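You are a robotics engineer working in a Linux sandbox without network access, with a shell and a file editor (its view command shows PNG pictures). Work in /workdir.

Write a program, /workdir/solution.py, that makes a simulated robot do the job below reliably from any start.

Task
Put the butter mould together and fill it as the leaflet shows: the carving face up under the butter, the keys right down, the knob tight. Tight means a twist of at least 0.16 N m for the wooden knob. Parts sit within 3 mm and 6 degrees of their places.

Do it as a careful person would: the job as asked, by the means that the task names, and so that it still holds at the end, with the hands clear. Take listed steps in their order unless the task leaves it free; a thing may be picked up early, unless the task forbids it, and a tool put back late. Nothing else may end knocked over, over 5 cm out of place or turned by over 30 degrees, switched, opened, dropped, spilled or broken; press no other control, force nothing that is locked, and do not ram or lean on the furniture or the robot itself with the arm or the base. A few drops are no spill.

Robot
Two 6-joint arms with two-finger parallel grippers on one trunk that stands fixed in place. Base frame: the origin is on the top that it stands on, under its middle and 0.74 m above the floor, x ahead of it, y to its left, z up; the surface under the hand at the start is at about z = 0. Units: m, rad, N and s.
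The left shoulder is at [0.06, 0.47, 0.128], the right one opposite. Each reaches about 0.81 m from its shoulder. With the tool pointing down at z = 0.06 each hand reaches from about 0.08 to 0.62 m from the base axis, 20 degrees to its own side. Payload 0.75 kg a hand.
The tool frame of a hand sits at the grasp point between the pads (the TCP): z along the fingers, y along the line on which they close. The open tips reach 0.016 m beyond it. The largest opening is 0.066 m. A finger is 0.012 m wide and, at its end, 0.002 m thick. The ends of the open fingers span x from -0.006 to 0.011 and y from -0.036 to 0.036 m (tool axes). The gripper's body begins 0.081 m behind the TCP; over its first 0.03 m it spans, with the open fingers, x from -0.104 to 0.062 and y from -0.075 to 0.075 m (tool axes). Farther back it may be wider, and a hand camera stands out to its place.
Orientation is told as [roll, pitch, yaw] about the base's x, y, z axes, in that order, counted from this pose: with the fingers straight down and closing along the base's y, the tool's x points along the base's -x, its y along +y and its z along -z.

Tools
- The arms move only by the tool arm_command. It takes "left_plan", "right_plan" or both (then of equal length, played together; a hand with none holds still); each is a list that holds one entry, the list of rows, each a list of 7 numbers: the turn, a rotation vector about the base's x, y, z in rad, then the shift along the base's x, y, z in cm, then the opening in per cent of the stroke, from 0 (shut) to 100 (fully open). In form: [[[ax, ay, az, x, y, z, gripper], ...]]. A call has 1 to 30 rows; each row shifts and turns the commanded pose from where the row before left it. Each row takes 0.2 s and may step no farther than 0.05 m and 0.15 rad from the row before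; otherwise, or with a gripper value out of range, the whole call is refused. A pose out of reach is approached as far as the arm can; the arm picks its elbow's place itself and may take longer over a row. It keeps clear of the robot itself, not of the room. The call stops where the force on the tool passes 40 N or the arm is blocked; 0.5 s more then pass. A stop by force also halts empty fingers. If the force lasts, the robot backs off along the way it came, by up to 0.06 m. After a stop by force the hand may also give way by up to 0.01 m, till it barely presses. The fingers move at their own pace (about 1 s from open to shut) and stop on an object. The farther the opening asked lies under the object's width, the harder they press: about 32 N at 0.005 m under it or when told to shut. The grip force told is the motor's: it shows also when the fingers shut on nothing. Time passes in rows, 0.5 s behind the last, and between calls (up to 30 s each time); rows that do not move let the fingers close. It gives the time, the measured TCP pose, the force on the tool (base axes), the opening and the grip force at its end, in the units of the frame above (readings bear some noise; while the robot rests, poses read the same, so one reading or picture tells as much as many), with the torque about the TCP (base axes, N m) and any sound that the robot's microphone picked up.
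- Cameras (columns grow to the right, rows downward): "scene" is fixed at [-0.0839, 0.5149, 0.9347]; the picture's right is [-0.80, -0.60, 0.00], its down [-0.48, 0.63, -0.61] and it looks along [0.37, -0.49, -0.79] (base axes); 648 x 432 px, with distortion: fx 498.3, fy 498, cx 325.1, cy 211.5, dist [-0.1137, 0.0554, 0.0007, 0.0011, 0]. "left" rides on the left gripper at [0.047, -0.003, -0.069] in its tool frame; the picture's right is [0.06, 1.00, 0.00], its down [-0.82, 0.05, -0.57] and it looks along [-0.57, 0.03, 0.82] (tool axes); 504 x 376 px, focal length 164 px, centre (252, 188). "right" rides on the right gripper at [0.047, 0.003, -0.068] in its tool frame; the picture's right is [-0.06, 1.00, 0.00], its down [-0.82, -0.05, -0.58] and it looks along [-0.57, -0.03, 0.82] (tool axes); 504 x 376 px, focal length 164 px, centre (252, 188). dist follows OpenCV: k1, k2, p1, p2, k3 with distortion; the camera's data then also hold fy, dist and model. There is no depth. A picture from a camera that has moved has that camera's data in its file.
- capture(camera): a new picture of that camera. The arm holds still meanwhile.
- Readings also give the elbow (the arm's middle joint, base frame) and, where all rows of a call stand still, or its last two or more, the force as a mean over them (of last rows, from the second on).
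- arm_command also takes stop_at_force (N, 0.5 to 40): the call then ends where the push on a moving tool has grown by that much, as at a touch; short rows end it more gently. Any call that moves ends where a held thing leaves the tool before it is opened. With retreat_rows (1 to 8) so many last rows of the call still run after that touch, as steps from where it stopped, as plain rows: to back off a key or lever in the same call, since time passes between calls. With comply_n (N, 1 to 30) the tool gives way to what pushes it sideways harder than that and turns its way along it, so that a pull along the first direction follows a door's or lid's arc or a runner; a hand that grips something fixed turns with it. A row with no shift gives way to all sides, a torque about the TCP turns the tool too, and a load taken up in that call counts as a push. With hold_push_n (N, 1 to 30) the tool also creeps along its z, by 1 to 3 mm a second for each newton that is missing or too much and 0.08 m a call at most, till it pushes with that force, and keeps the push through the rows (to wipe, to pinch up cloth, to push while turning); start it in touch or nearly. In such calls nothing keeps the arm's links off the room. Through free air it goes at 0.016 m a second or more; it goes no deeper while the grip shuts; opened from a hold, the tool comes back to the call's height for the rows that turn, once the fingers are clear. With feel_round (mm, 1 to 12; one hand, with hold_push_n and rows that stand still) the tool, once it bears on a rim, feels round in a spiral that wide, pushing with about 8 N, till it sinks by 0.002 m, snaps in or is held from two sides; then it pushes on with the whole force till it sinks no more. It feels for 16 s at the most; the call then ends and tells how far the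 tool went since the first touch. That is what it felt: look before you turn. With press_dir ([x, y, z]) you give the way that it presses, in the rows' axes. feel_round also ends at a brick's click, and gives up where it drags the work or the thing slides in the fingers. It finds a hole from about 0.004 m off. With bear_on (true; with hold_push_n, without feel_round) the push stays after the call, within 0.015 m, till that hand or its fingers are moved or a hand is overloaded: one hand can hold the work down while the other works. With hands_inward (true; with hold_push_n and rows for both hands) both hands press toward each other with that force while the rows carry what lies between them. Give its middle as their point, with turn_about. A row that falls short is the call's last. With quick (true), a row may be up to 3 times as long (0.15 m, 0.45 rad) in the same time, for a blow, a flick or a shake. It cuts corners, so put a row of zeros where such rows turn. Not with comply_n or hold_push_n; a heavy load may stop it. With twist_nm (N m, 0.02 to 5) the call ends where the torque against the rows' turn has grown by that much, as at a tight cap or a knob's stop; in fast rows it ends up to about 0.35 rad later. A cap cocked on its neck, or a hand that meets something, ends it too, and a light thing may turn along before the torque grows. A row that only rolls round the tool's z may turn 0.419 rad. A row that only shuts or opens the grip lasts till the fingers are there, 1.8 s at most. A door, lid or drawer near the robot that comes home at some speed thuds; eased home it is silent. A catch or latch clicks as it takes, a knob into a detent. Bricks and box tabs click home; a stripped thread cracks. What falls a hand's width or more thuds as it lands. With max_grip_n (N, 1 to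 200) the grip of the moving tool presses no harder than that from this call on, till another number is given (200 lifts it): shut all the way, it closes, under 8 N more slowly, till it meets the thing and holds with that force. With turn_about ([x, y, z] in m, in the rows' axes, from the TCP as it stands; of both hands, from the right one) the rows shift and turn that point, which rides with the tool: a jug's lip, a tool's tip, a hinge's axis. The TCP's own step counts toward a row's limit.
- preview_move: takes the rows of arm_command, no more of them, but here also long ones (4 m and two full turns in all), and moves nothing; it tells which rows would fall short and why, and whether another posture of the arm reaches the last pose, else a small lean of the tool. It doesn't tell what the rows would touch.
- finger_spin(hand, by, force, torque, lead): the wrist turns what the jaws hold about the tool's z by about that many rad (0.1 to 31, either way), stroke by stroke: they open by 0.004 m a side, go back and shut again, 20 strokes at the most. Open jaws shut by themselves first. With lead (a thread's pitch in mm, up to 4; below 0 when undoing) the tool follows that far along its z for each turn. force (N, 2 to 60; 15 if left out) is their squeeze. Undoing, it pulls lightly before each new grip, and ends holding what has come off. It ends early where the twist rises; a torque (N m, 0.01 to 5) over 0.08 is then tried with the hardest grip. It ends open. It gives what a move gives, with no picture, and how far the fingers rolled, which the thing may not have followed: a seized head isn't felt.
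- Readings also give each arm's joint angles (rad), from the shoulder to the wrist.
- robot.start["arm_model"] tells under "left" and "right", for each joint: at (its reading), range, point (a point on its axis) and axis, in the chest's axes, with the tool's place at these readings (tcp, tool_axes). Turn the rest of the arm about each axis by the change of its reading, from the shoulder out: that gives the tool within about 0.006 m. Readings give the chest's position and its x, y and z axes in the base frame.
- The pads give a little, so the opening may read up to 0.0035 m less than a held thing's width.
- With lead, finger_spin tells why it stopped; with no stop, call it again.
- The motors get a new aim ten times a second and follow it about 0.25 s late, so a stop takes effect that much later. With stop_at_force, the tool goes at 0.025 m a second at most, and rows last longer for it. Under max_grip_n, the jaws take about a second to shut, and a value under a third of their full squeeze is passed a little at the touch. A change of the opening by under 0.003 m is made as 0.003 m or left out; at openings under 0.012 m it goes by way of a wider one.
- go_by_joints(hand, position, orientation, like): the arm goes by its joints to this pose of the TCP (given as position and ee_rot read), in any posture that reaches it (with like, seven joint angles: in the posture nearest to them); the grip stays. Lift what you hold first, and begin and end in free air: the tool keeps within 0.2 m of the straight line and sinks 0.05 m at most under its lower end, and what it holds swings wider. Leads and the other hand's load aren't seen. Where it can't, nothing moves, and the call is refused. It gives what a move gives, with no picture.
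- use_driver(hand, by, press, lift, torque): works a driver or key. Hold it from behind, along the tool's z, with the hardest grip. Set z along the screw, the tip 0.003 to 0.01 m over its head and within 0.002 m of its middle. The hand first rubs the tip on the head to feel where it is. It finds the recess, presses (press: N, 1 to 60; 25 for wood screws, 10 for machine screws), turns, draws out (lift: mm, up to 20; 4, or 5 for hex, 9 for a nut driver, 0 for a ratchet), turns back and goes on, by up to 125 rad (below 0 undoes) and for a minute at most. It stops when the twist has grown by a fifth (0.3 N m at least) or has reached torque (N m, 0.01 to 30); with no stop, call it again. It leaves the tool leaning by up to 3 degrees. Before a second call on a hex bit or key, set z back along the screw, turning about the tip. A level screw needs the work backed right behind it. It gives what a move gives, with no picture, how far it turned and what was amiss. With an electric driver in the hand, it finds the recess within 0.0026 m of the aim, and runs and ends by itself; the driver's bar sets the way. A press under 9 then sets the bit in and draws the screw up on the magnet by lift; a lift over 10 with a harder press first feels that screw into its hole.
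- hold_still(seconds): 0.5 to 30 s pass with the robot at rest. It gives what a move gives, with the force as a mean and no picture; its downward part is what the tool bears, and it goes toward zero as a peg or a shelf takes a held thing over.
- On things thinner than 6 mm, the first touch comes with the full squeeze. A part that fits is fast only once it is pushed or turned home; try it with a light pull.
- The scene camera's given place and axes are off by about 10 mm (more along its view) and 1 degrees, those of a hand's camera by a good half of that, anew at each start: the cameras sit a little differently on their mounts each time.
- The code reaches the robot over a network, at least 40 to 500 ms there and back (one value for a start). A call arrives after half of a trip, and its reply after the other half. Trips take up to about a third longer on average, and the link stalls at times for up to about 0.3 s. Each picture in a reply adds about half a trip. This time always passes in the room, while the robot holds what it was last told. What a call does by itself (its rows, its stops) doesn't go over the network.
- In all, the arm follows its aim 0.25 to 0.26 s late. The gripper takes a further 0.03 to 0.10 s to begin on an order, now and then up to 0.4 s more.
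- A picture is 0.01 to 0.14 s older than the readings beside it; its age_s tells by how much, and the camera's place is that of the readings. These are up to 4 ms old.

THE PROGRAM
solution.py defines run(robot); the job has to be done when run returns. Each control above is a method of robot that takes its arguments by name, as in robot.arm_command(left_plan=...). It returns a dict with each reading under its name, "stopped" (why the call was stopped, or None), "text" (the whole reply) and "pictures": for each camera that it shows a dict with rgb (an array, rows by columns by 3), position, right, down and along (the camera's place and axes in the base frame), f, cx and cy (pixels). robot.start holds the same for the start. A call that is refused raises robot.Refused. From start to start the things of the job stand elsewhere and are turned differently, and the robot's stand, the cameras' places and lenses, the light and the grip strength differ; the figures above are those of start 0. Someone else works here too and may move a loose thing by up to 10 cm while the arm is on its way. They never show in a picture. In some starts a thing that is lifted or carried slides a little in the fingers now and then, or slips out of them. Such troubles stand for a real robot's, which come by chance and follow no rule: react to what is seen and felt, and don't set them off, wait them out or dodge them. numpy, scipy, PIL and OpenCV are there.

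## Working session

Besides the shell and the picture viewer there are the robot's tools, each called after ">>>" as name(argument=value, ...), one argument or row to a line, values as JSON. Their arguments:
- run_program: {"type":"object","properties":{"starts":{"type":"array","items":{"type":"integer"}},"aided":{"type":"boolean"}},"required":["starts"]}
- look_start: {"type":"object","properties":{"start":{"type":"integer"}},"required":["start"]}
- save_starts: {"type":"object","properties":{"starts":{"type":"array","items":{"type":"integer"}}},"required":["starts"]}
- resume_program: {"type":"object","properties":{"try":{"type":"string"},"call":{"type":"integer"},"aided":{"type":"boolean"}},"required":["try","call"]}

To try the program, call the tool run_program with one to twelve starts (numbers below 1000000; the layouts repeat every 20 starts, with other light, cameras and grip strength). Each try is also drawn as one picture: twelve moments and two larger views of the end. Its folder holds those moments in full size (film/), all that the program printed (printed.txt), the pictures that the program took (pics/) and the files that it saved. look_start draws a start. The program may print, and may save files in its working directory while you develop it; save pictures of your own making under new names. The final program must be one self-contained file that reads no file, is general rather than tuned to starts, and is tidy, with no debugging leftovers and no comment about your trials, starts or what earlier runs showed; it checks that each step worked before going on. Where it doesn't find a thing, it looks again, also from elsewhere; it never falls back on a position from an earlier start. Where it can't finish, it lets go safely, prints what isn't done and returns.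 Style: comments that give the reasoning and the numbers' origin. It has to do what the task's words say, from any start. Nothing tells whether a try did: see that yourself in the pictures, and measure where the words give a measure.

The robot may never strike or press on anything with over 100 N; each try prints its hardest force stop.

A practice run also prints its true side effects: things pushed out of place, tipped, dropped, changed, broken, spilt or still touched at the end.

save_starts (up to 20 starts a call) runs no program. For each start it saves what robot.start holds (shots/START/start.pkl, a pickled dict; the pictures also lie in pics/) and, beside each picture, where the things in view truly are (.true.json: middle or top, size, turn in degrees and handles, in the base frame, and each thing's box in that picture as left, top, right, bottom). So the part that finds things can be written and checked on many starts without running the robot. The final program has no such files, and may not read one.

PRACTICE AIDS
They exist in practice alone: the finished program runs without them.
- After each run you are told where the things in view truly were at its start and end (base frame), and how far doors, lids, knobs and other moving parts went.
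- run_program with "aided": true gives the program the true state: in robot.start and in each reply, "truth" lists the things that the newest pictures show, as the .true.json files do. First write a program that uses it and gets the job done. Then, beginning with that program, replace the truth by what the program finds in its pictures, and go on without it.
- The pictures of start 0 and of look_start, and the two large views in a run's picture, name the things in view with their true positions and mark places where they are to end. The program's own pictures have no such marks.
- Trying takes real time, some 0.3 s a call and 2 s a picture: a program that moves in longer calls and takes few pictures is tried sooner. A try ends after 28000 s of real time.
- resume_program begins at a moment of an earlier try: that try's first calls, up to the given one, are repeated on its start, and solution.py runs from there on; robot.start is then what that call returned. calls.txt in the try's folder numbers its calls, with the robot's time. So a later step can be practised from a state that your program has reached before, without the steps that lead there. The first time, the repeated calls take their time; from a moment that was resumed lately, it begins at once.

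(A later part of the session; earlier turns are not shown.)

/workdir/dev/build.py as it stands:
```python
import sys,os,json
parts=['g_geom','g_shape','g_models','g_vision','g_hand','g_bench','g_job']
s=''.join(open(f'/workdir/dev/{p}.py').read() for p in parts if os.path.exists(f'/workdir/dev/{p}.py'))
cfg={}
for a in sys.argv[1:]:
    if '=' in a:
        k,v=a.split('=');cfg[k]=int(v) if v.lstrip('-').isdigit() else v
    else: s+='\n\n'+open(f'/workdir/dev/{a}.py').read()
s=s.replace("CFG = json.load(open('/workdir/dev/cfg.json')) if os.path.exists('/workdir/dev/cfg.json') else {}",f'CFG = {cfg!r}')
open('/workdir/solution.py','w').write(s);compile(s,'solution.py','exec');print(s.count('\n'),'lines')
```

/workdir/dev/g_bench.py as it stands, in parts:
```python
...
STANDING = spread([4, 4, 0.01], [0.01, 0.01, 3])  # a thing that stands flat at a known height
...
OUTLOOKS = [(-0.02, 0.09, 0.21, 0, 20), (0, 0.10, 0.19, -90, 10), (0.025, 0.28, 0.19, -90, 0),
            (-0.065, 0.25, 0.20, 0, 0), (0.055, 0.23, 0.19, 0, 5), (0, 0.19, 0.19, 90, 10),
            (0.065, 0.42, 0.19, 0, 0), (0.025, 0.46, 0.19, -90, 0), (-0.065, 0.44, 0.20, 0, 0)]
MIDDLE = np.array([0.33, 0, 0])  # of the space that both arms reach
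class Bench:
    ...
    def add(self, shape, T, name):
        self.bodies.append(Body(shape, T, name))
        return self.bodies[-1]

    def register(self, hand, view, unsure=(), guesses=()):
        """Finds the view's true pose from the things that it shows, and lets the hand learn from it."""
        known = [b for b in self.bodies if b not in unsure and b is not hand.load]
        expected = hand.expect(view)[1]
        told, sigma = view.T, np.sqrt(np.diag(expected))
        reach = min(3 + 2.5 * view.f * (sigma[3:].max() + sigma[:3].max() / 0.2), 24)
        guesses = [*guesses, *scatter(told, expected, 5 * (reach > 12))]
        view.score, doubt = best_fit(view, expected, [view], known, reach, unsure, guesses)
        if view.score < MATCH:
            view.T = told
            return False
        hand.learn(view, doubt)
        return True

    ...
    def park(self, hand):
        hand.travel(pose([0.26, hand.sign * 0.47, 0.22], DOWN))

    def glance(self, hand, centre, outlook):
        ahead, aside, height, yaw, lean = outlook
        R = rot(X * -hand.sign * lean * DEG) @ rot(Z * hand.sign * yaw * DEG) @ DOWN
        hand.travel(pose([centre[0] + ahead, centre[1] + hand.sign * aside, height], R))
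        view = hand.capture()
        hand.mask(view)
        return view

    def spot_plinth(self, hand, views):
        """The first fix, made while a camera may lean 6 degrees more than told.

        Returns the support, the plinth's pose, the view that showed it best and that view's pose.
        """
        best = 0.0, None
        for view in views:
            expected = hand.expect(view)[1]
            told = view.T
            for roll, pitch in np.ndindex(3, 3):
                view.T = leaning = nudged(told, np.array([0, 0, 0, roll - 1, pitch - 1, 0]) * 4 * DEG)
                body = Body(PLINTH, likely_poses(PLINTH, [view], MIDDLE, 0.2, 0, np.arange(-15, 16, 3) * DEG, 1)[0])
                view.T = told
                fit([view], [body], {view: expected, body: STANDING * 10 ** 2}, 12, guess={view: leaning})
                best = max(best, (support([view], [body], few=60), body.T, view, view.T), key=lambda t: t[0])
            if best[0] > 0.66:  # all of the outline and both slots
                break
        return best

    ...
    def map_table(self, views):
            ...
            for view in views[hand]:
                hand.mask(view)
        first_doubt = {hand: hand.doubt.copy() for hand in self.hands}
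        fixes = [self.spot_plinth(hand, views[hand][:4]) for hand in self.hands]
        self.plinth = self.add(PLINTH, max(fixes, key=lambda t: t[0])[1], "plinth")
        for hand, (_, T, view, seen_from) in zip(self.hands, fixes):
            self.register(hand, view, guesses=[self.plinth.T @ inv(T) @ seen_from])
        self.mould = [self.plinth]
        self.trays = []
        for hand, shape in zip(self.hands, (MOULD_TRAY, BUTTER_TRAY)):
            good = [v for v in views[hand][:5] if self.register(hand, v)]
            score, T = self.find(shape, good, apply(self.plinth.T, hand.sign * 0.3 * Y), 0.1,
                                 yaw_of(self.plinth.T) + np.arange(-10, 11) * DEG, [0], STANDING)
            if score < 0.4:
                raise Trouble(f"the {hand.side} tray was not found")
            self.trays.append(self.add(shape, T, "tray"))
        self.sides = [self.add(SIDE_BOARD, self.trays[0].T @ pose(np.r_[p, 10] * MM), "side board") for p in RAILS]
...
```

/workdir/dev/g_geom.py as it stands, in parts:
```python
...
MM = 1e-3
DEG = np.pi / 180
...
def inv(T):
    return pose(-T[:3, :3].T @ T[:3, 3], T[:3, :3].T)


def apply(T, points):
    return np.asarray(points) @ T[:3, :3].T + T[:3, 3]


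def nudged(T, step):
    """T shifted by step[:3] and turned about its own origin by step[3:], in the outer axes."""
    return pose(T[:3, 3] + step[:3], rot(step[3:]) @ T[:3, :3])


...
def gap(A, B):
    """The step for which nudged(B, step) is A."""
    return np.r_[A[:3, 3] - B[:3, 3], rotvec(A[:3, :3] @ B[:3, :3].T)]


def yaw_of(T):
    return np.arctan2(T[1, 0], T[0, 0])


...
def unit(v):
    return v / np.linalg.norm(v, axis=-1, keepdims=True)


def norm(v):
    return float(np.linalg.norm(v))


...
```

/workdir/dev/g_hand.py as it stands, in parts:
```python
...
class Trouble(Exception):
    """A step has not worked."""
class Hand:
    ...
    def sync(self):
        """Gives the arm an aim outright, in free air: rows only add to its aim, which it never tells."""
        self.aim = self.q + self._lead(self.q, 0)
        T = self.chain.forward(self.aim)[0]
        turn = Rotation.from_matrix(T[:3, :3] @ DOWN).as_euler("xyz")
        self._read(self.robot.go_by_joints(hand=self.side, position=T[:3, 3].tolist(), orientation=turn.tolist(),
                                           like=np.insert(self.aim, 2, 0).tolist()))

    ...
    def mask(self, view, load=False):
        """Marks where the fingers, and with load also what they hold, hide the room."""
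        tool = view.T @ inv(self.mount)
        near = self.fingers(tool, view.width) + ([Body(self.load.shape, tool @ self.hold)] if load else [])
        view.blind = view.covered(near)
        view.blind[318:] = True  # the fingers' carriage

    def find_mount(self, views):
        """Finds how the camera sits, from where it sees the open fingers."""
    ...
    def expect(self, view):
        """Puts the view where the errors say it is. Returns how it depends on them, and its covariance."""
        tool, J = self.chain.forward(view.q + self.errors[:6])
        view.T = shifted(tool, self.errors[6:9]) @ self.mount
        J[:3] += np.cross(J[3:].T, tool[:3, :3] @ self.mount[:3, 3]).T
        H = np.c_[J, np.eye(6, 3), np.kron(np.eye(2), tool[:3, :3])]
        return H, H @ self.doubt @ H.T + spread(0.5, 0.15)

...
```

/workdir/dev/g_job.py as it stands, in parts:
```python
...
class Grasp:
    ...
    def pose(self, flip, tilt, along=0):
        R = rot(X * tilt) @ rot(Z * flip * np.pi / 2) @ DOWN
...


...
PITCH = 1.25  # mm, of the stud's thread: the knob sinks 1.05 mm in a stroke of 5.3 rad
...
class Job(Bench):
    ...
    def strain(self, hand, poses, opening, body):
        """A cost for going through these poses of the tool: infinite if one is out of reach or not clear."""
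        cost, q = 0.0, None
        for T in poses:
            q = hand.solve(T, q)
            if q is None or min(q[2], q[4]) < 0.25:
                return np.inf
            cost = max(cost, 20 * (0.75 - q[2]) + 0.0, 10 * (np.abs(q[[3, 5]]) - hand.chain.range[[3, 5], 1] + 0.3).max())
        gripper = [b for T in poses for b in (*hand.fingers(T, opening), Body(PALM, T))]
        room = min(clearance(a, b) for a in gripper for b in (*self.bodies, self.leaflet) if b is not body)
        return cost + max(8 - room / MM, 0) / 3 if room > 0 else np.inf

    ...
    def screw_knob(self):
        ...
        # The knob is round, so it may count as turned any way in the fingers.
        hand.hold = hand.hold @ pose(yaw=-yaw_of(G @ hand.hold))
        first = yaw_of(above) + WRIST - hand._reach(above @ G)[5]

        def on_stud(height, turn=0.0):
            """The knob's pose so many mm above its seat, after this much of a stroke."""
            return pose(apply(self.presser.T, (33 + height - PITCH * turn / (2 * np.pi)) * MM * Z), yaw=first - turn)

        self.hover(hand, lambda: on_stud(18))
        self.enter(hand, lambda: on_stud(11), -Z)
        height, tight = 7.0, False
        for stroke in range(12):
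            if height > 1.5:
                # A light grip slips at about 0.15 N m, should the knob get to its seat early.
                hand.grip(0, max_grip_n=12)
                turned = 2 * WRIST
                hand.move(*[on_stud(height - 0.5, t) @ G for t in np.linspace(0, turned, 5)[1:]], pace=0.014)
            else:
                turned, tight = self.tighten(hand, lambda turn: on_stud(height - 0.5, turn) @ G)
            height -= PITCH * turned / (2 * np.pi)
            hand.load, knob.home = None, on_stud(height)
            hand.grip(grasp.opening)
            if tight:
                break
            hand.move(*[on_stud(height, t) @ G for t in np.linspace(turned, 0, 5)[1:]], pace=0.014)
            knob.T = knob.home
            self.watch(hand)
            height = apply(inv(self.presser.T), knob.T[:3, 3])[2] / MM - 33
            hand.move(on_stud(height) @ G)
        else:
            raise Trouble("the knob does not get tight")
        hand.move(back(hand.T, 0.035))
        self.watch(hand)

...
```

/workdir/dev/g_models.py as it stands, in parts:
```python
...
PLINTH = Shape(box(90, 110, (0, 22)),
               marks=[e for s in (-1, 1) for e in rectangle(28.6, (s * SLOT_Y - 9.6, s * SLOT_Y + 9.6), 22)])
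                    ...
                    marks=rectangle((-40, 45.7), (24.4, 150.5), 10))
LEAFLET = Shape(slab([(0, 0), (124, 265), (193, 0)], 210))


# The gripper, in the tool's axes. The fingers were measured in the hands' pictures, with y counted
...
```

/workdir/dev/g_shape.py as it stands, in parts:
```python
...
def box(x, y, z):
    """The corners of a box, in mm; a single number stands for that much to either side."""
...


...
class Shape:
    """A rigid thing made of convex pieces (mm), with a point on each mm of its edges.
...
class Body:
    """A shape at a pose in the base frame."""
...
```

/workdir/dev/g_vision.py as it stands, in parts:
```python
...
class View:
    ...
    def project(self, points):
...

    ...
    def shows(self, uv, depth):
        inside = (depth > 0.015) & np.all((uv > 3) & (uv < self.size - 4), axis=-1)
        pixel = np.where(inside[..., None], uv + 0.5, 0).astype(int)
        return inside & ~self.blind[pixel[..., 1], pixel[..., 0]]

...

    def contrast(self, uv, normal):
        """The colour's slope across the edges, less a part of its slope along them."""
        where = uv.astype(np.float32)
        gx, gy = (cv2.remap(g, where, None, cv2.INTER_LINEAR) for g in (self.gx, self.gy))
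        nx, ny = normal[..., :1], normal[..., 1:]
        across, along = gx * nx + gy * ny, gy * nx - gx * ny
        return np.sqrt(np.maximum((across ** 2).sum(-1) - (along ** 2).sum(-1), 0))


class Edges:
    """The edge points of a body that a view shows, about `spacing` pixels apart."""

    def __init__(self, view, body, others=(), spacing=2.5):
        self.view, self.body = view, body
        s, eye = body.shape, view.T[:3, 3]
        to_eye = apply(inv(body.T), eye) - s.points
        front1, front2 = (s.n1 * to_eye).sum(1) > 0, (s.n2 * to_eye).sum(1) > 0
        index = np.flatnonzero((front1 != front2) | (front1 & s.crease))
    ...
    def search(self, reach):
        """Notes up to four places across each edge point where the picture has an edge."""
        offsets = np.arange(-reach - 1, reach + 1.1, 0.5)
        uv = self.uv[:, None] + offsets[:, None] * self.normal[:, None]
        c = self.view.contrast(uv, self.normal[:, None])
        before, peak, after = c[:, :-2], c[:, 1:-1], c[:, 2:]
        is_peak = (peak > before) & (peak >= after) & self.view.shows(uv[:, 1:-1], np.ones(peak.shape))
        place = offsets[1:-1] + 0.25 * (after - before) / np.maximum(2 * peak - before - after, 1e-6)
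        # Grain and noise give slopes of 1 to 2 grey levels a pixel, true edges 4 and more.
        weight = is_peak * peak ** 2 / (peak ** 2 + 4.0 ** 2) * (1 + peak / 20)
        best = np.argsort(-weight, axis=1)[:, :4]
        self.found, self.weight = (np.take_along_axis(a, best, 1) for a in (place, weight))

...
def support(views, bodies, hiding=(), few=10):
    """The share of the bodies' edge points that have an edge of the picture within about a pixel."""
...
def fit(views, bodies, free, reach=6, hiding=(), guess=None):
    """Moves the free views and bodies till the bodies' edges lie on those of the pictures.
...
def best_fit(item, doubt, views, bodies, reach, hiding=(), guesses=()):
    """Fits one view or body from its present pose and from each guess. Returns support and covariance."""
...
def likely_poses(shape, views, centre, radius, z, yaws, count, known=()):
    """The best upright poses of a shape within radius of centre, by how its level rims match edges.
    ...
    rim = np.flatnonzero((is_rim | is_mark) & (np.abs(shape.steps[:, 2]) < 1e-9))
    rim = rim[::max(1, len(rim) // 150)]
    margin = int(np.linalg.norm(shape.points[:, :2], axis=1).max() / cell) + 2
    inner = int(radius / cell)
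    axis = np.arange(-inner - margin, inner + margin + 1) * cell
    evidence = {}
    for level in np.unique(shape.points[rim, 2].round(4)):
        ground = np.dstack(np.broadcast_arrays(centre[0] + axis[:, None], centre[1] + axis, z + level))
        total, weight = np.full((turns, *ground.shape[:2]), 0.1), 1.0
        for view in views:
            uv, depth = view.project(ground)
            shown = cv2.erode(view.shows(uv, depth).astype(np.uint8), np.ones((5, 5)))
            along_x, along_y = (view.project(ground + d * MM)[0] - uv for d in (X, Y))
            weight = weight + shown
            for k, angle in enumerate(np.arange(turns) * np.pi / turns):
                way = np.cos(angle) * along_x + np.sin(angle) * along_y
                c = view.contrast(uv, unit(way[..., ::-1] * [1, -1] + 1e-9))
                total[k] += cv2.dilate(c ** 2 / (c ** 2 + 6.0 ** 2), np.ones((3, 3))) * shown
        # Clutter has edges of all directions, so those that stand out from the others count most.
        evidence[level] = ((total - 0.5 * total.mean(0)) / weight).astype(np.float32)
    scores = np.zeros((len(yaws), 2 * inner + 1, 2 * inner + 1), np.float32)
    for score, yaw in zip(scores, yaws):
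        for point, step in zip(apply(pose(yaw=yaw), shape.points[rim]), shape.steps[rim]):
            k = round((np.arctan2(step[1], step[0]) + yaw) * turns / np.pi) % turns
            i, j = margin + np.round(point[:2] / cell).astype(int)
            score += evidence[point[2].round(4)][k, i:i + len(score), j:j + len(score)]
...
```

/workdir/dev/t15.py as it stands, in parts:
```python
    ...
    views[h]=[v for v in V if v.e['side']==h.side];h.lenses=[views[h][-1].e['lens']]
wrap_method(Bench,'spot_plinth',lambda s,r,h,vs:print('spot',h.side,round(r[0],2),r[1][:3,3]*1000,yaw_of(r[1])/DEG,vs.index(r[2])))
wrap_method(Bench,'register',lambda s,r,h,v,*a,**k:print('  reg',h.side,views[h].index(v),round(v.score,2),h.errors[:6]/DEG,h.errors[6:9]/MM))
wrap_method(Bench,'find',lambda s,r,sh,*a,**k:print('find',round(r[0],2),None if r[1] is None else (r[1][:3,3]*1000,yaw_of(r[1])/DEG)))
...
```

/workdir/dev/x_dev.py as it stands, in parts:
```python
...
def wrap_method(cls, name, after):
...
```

View /workdir/pics/a.png

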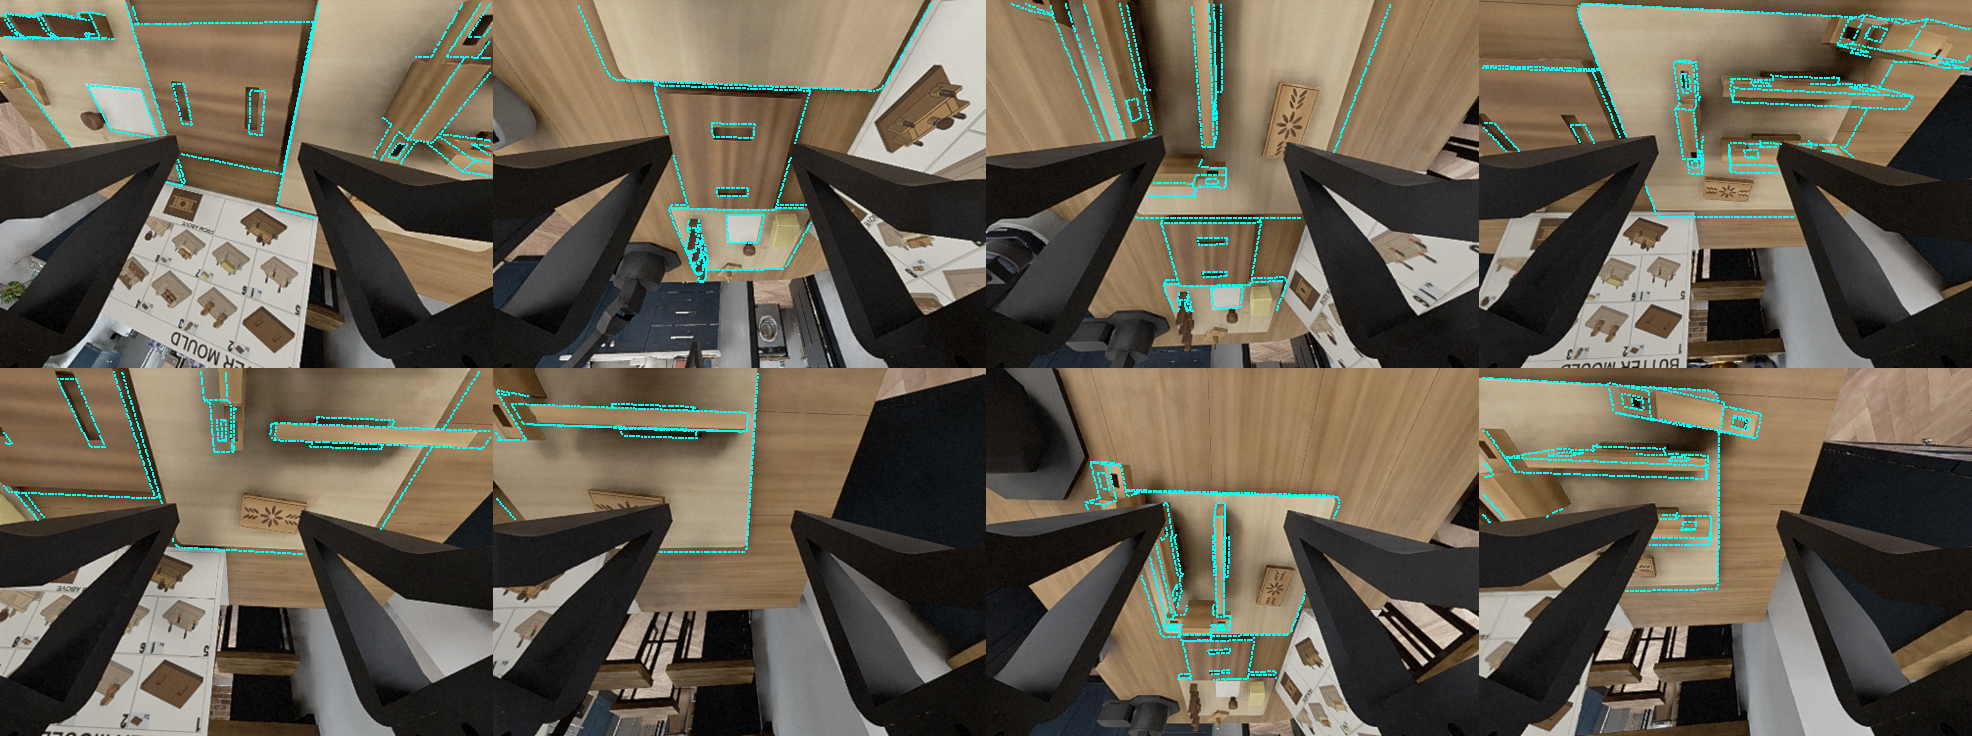

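```bash
cd /workdir && python3 - <<'EOF'
p='dev/g_bench.py';s=open(p).read()
i=s.index("    def spot_plinth");j=s.index("        self.trays = []")
s=s[:i]+'''    def spot_plinth(self, hand, view):
        """First fixes, made while the camera may lean 6 degrees more than told; the best comes first.

        Each has its support, the plinth's pose, the view, and the view's pose in the plinth's frame.
        """
        expected = hand.expect(view)[1]
        told, fixes = view.T, []
        for roll, pitch in np.ndindex(3, 3):
            view.T = leaning = nudged(told, np.array([0, 0, 0, roll - 1, pitch - 1, 0]) * 4 * DEG)
            body = Body(PLINTH, likely_poses(PLINTH, [view], MIDDLE, 0.2, 0, np.arange(-15, 16, 3) * DEG, 1)[0])
            view.T = told
            fit([view], [body], {view: expected, body: STANDING * 10 ** 2}, 12, guess={view: leaning})
            seen_from = inv(body.T) @ view.T
            if all(norm(gap(seen_from, other[3])[:3]) > 3 * MM for other in fixes):
                fixes.append((support([view], [body], few=60), body.T, view, seen_from))
        return sorted(fixes, key=lambda fix: -fix[0])

    def calibrate(self, hand, views, fixes):
        """Lets the hand learn from the fix that suits all these views best: one alone may take a tray's
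        edge for the plinth's."""
        before, best = (hand.errors, hand.doubt), (0.0,)
        for _, _, first, seen_from in fixes:
            hand.errors, hand.doubt = before[0], before[1].copy()
            self.register(hand, first, guesses=[self.plinth.T @ seen_from], only=True)
            for view in views:
                self.register(hand, view)
            best = max(best, (support(views, self.bodies), hand.errors, hand.doubt), key=lambda t: t[0])
        score, hand.errors, hand.doubt = best
        return score

    def survey(self):
        """Finds the plinth roughly, then has each hand look over its half of the table."""
        for hand in self.hands:
            hand.sync()
            self.park(hand)
        for first, outlook in [(hand, outlook) for hand in self.hands for outlook in OUTLOOKS[:3]]:
            if first is self.right and outlook is OUTLOOKS[0]:
                self.park(self.left)
            score, T = self.spot_plinth(first, self.glance(first, MIDDLE, outlook))[0][:2]
            if score > 0.57:
                break
        else:
            raise Trouble("the plinth was not found")
        views = {}
        for hand in sorted(self.hands, key=lambda h: h is not first):
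            views[hand] = [self.glance(hand, T[:3, 3], outlook) for outlook in OUTLOOKS]
            self.park(hand)
        self.map_table(views)

    def map_table(self, views):
        fixes = {}
        for hand in self.hands:
            hand.find_mount(views[hand])
            for view in views[hand]:
                hand.mask(view)
            fixes[hand] = [fix for view in views[hand][:3] for fix in self.spot_plinth(hand, view)[:2]]
        first_doubt = {hand: hand.doubt.copy() for hand in self.hands}
        self.plinth = self.add(PLINTH, max(fixes[self.left] + fixes[self.right], key=lambda fix: fix[0])[1], "plinth")
        for hand in self.hands:
            self.calibrate(hand, views[hand][:5], fixes[hand])
'''+s[j:]
s=s.replace('''    def register(self, hand, view, unsure=(), guesses=()):''','''    def register(self, hand, view, unsure=(), guesses=(), only=False):''')
s=s.replace('''        view.score, doubt = best_fit(view, expected, [view], known, reach, unsure, guesses)
''','''        if only:
            doubt = fit([view], known, {view: expected}, 4, unsure, {view: guesses[0]})[view]
            view.score = support([view], known, unsure)
        else:
            view.score, doubt = best_fit(view, expected, [view], known, reach, unsure, guesses)
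''')
open(p,'w').write(s)
p='dev/t15.py';s=open(p).read()
s=s.replace("lambda s,r,h,vs:print('spot',h.side,round(r[0],2),r[1][:3,3]*1000,yaw_of(r[1])/DEG,vs.index(r[2])))","lambda s,r,h,v:print('spot',h.side,[(round(x[0],2),x[3][:3,3]*1000) for x in r[:3]]))")
s=s.replace("wrap_method(Bench,'register'","_s=support\nwrap_method(Bench,'calibrate',lambda s,r,*a:print('cal',r))\nif 'v' in sys.argv: wrap_method(Bench,'register'")
open(p,'w').write(s)
EOF
time python3 dev/t15.py 015_start9 0,1,2,3,4,6,7,8 | cut -c1-170 | head -18
```

```text
spot left [(0.74, array([-65.17, 121.79, 263.06])), (0.62, array([-64.35, 115.83, 247.49])), (0.49, array([-39.03, 112.14, 273.34]))]
spot left [(0.69, array([  0.89, 158.49, 250.48]))]
spot left [(0.64, array([ 33.06, 329.52, 253.7 ])), (0.47, array([ 39.3 , 359.97, 245.54]))]
spot right [(0.71, array([-68.59, -84.16, 270.92]))]
spot right [(0.66, array([ -13.05, -132.73,  247.84]))]
spot right [(0.66, array([  13.06, -302.3 ,  256.35])), (0.45, array([  50.75, -439.17,  242.18]))]
cal 0.7981056986687806
cal 0.805332415265755
find 0.71 (array([364.63, 221.77,   0.01]), np.float64(-0.2267969198990554))
find 0.8 (array([ 362.35, -369.41,    0.01]), np.float64(-0.23967278025141406))
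find 0.81 (array([304.69, 161.83,  10.35]), np.float64(-0.22695982362691994))
find 0.78 (array([223.14, 370.38,  10.2 ]), np.float64(82.76135825439441))
find 0.81 (array([457.89, 216.51,   9.79]), np.float64(-6.4022378762933245))
find 0.84 (array([ 466.41, -258.39,   10.3 ]), np.float64(2.0910196703923685))
find 0.82 (array([ 327.85, -532.79,   10.66]), np.float64(-24.933314209850113))
find 0.88 (array([ 386.86, -351.6 ,    9.5 ]), np.float64(4.287530299519938))
mould plinth [335. -85.   0.] 0.0
end board [302. 150.  10.] 0.0
real	1m9.295s
user	1m15.320s
sys	0m2.308s
```

```bash
cd /workdir && python3 -m cProfile -s tottime dev/t15.py 015_start9 0,1,2,3,4,6,7,8 v > /tmp/o.txt; grep "reg left" /tmp/o.txt | tail -9 | cut -c1-100; grep -A16 "Ordered by" /tmp/o.txt | cut -c1-140
```

```text
  reg left 0 0.82 [ 1.75  0.44 -0.39 -5.03  0.9   0.6 ] [3.81 9.07 0.16]
  reg left 1 0.81 [ 1.68  0.38 -0.27 -5.04  0.96  0.56] [3.99 8.08 0.47]
  reg left 2 0.81 [ 1.68  0.51 -0.46 -5.    0.95  0.58] [3.67 8.83 0.62]
  reg left 3 0.78 [ 1.76  0.27 -0.25 -5.    0.96  0.66] [ 4.91  8.32 -0.25]
  reg left 4 0.82 [ 1.71  0.29 -0.29 -4.98  0.92  0.62] [ 4.69  8.45 -0.11]
  reg left 5 0.79 [ 1.69  0.29 -0.25 -4.96  0.87  0.62] [ 4.82  8.72 -0.  ]
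  reg left 6 0.83 [ 1.77  0.39 -0.3  -4.93  0.79  0.68] [4.93 9.35 0.72]
  reg left 7 0.82 [ 1.71  0.46 -0.36 -4.92  0.71  0.63] [4.27 9.58 1.12]
  reg left 8 0.83 [ 1.66  0.38 -0.4  -4.91  0.79  0.57] [4.08 8.9  0.31]
   Ordered by: internal time

   ncalls  tottime  percall  cumtime  percall filename:lineno(function)
   638829   22.021    0.000   22.021    0.000 {method 'reduce' of 'numpy.ufunc' objects}
     7353   10.731    0.001   31.367    0.004 g_vision:44(contrast)
       62    8.367    0.135   54.377    0.877 g_vision:169(likely_poses)
    14706    7.708    0.001    7.708    0.001 {remap}
    35798    2.726    0.000    2.726    0.000 g_vision:23(project)
   131808    2.218    0.000    4.622    0.000 g_shape:57(hides)
    11453    1.278    0.000    7.933    0.001 g_geom:62(unit)
      247    1.237    0.005   13.733    0.056 g_vision:116(fit)
   150124    1.226    0.000    7.673    0.000 _linalg.py:2623(norm)
     3726    1.197    0.000    1.197    0.000 {dilate}
     9179    1.057    0.000    1.856    0.000 g_vision:31(shows)
      105    0.851    0.008    0.851    0.008 {method 'encode' of 'ImagingEncoder' objects}
     5225    0.789    0.000    7.630    0.001 g_vision:56(__init__)
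   156767    0.767    0.000    0.788    0.000 g_geom:36(apply)
```

```bash
cd /workdir && python3 - <<'EOF'
p='dev/g_vision.py';s=open(p).read()
i=s.index("    def contrast");j=s.index("class Edges")
s=s[:i]+'''    def contrast(self, uv):
        """A function that tells, for the normals (nx, ny) of edges at these pixels, how clearly they show.

        That is the colour's slope across the edge, less a part of its slope along it.
        """
        where = uv.astype(np.float32)
        gx, gy = (cv2.remap(g, where, None, cv2.INTER_LINEAR) for g in (self.gx, self.gy))
        xx, xy, yy = (np.einsum("...c,...c", a, b) for a, b in ((gx, gx), (gx, gy), (gy, gy)))
        return lambda nx, ny: np.sqrt(np.maximum((xx - yy) * (nx * nx - ny * ny) + 4 * xy * nx * ny, 0)
                                      / (nx * nx + ny * ny + 1e-12))


'''+s[j:]
s=s.replace("c = self.view.contrast(uv, self.normal[:, None])","c = self.view.contrast(uv)(self.normal[:, :1], self.normal[:, 1:])")
s=s.replace("""            along_x, along_y = (view.project(ground + d * MM)[0] - uv for d in (X, Y))
            weight = weight + shown
""","""            along_x, along_y = ((view.project(ground + d * MM)[0] - uv).astype(np.float32) for d in (X, Y))
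            weight, contrast = weight + shown, view.contrast(uv)
""")
s=s.replace("""                way = np.cos(angle) * along_x + np.sin(angle) * along_y
                c = view.contrast(uv, unit(way[..., ::-1] * [1, -1] + 1e-9))
""","""                way = float(np.cos(angle)) * along_x + float(np.sin(angle)) * along_y
                c = contrast(way[..., 1], -way[..., 0])
""")
s=s.replace("np.full((turns, *ground.shape[:2]), 0.1), 1.0","np.full((turns, *ground.shape[:2]), 0.1, np.float32), 1.0")
s=s.replace("""        inside = (depth > 0.015) & np.all((uv > 3) & (uv < self.size - 4), axis=-1)
""","""        inside = (uv > 3) & (uv < self.size - 4)
        inside = inside[..., 0] & inside[..., 1] & (depth > 0.015)
""")
open(p,'w').write(s)
p='dev/g_job.py';s=open(p).read()
s=s.replace("(33 + height","(32 + height")
s=s.replace("on_stud(18)","on_stud(19)").replace("on_stud(11)","on_stud(12)").replace("height, tight = 7.0","height, tight = 8.0")
s=s.replace("height = apply(inv(self.presser.T), knob.T[:3, 3])[2] / MM - 33","height = (knob.T - self.presser.home)[2, 3] / MM - 32")
s=s.replace("""            return pose(apply(self.presser.T, (32 + height - PITCH * turn / (2 * np.pi)) * MM * Z), yaw=first - turn)""","""            x, y, _ = apply(self.presser.T, 32 * MM * Z)
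            z = self.presser.home[2, 3] + (32 + height - PITCH * turn / (2 * np.pi)) * MM
            return pose([x, y, z], yaw=first - turn)""")
open(p,'w').write(s)
EOF
(python3 dev/t10.py 015_start9 013_start0 013_start2 013_start4 013_start6 013_start8 022_start15 > /tmp/a.txt 2>&1 &) ; python3 dev/t10.py 013_start1 013_start3 013_start5 013_start7 013_start9 016_start2 2>&1; sleep 45; cat /tmp/a.txt
```

```text
Traceback (most recent call last):
  File "/workdir/dev/t10.py", line 4, in <module>
    s=int(run.split('start')[1]);V=[v for v in load_views(run) if 'glance' in v.e['label']][-18:];t=time.time()
                                               ~~~~~~~~~~^^^^^
  File "<string>", line 88, in load_views
FileNotFoundError: [Errno 2] No such file or directory: '/workdir/runs/013_start1/views.pkl'
9 25s plinth [ 1.66 11.26 -3.93] views 0.78 0.82 leaf [542.8    0.39]
   tray 0.00 -0.0,0.7,0.0,-0.0° tray 0.00 0.1,-0.5,-0.0,0.0° end  0.81 0.1,0.4,0.4,-0.0° end  0.78 -0.3,0.9,0.3,-0.0° carv 0.81 0.0,0.8,-0.2,-0.2° butt 0.84 1.5,-0.1,0.3,0.3° pres 0.82 0.0,-1.1,0.6,0.3° knob 0.88 0.3,-0.7,-0.5,34.5°
Traceback (most recent call last):
  File "/workdir/dev/t10.py", line 4, in <module>
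    s=int(run.split('start')[1]);V=[v for v in load_views(run) if 'glance' in v.e['label']][-18:];t=time.time()
                                               ~~~~~~~~~~^^^^^
  File "<string>", line 88, in load_views
FileNotFoundError: [Errno 2] No such file or directory: '/workdir/runs/013_start0/views.pkl'
```

```bash
cd /workdir && python3 - <<'EOF'
p='dev/g_models.py';s=open(p).read()
s=s.replace("(193, 0)], 210))\n","(193, 0)], 210))\nTRUNK = Body(Shape(box((-100, 95), 70, (0, 500))), np.eye(4))  # the robot's own post and its foot\n")
open(p,'w').write(s)
p='dev/g_job.py';s=open(p).read()
s=s.replace("(*self.bodies, self.leaflet) if b is not body","(*self.bodies, self.leaflet, TRUNK) if b is not body")
open(p,'w').write(s)
EOF
python3 dev/build.py x_dev
```

```text
1414 lines
```

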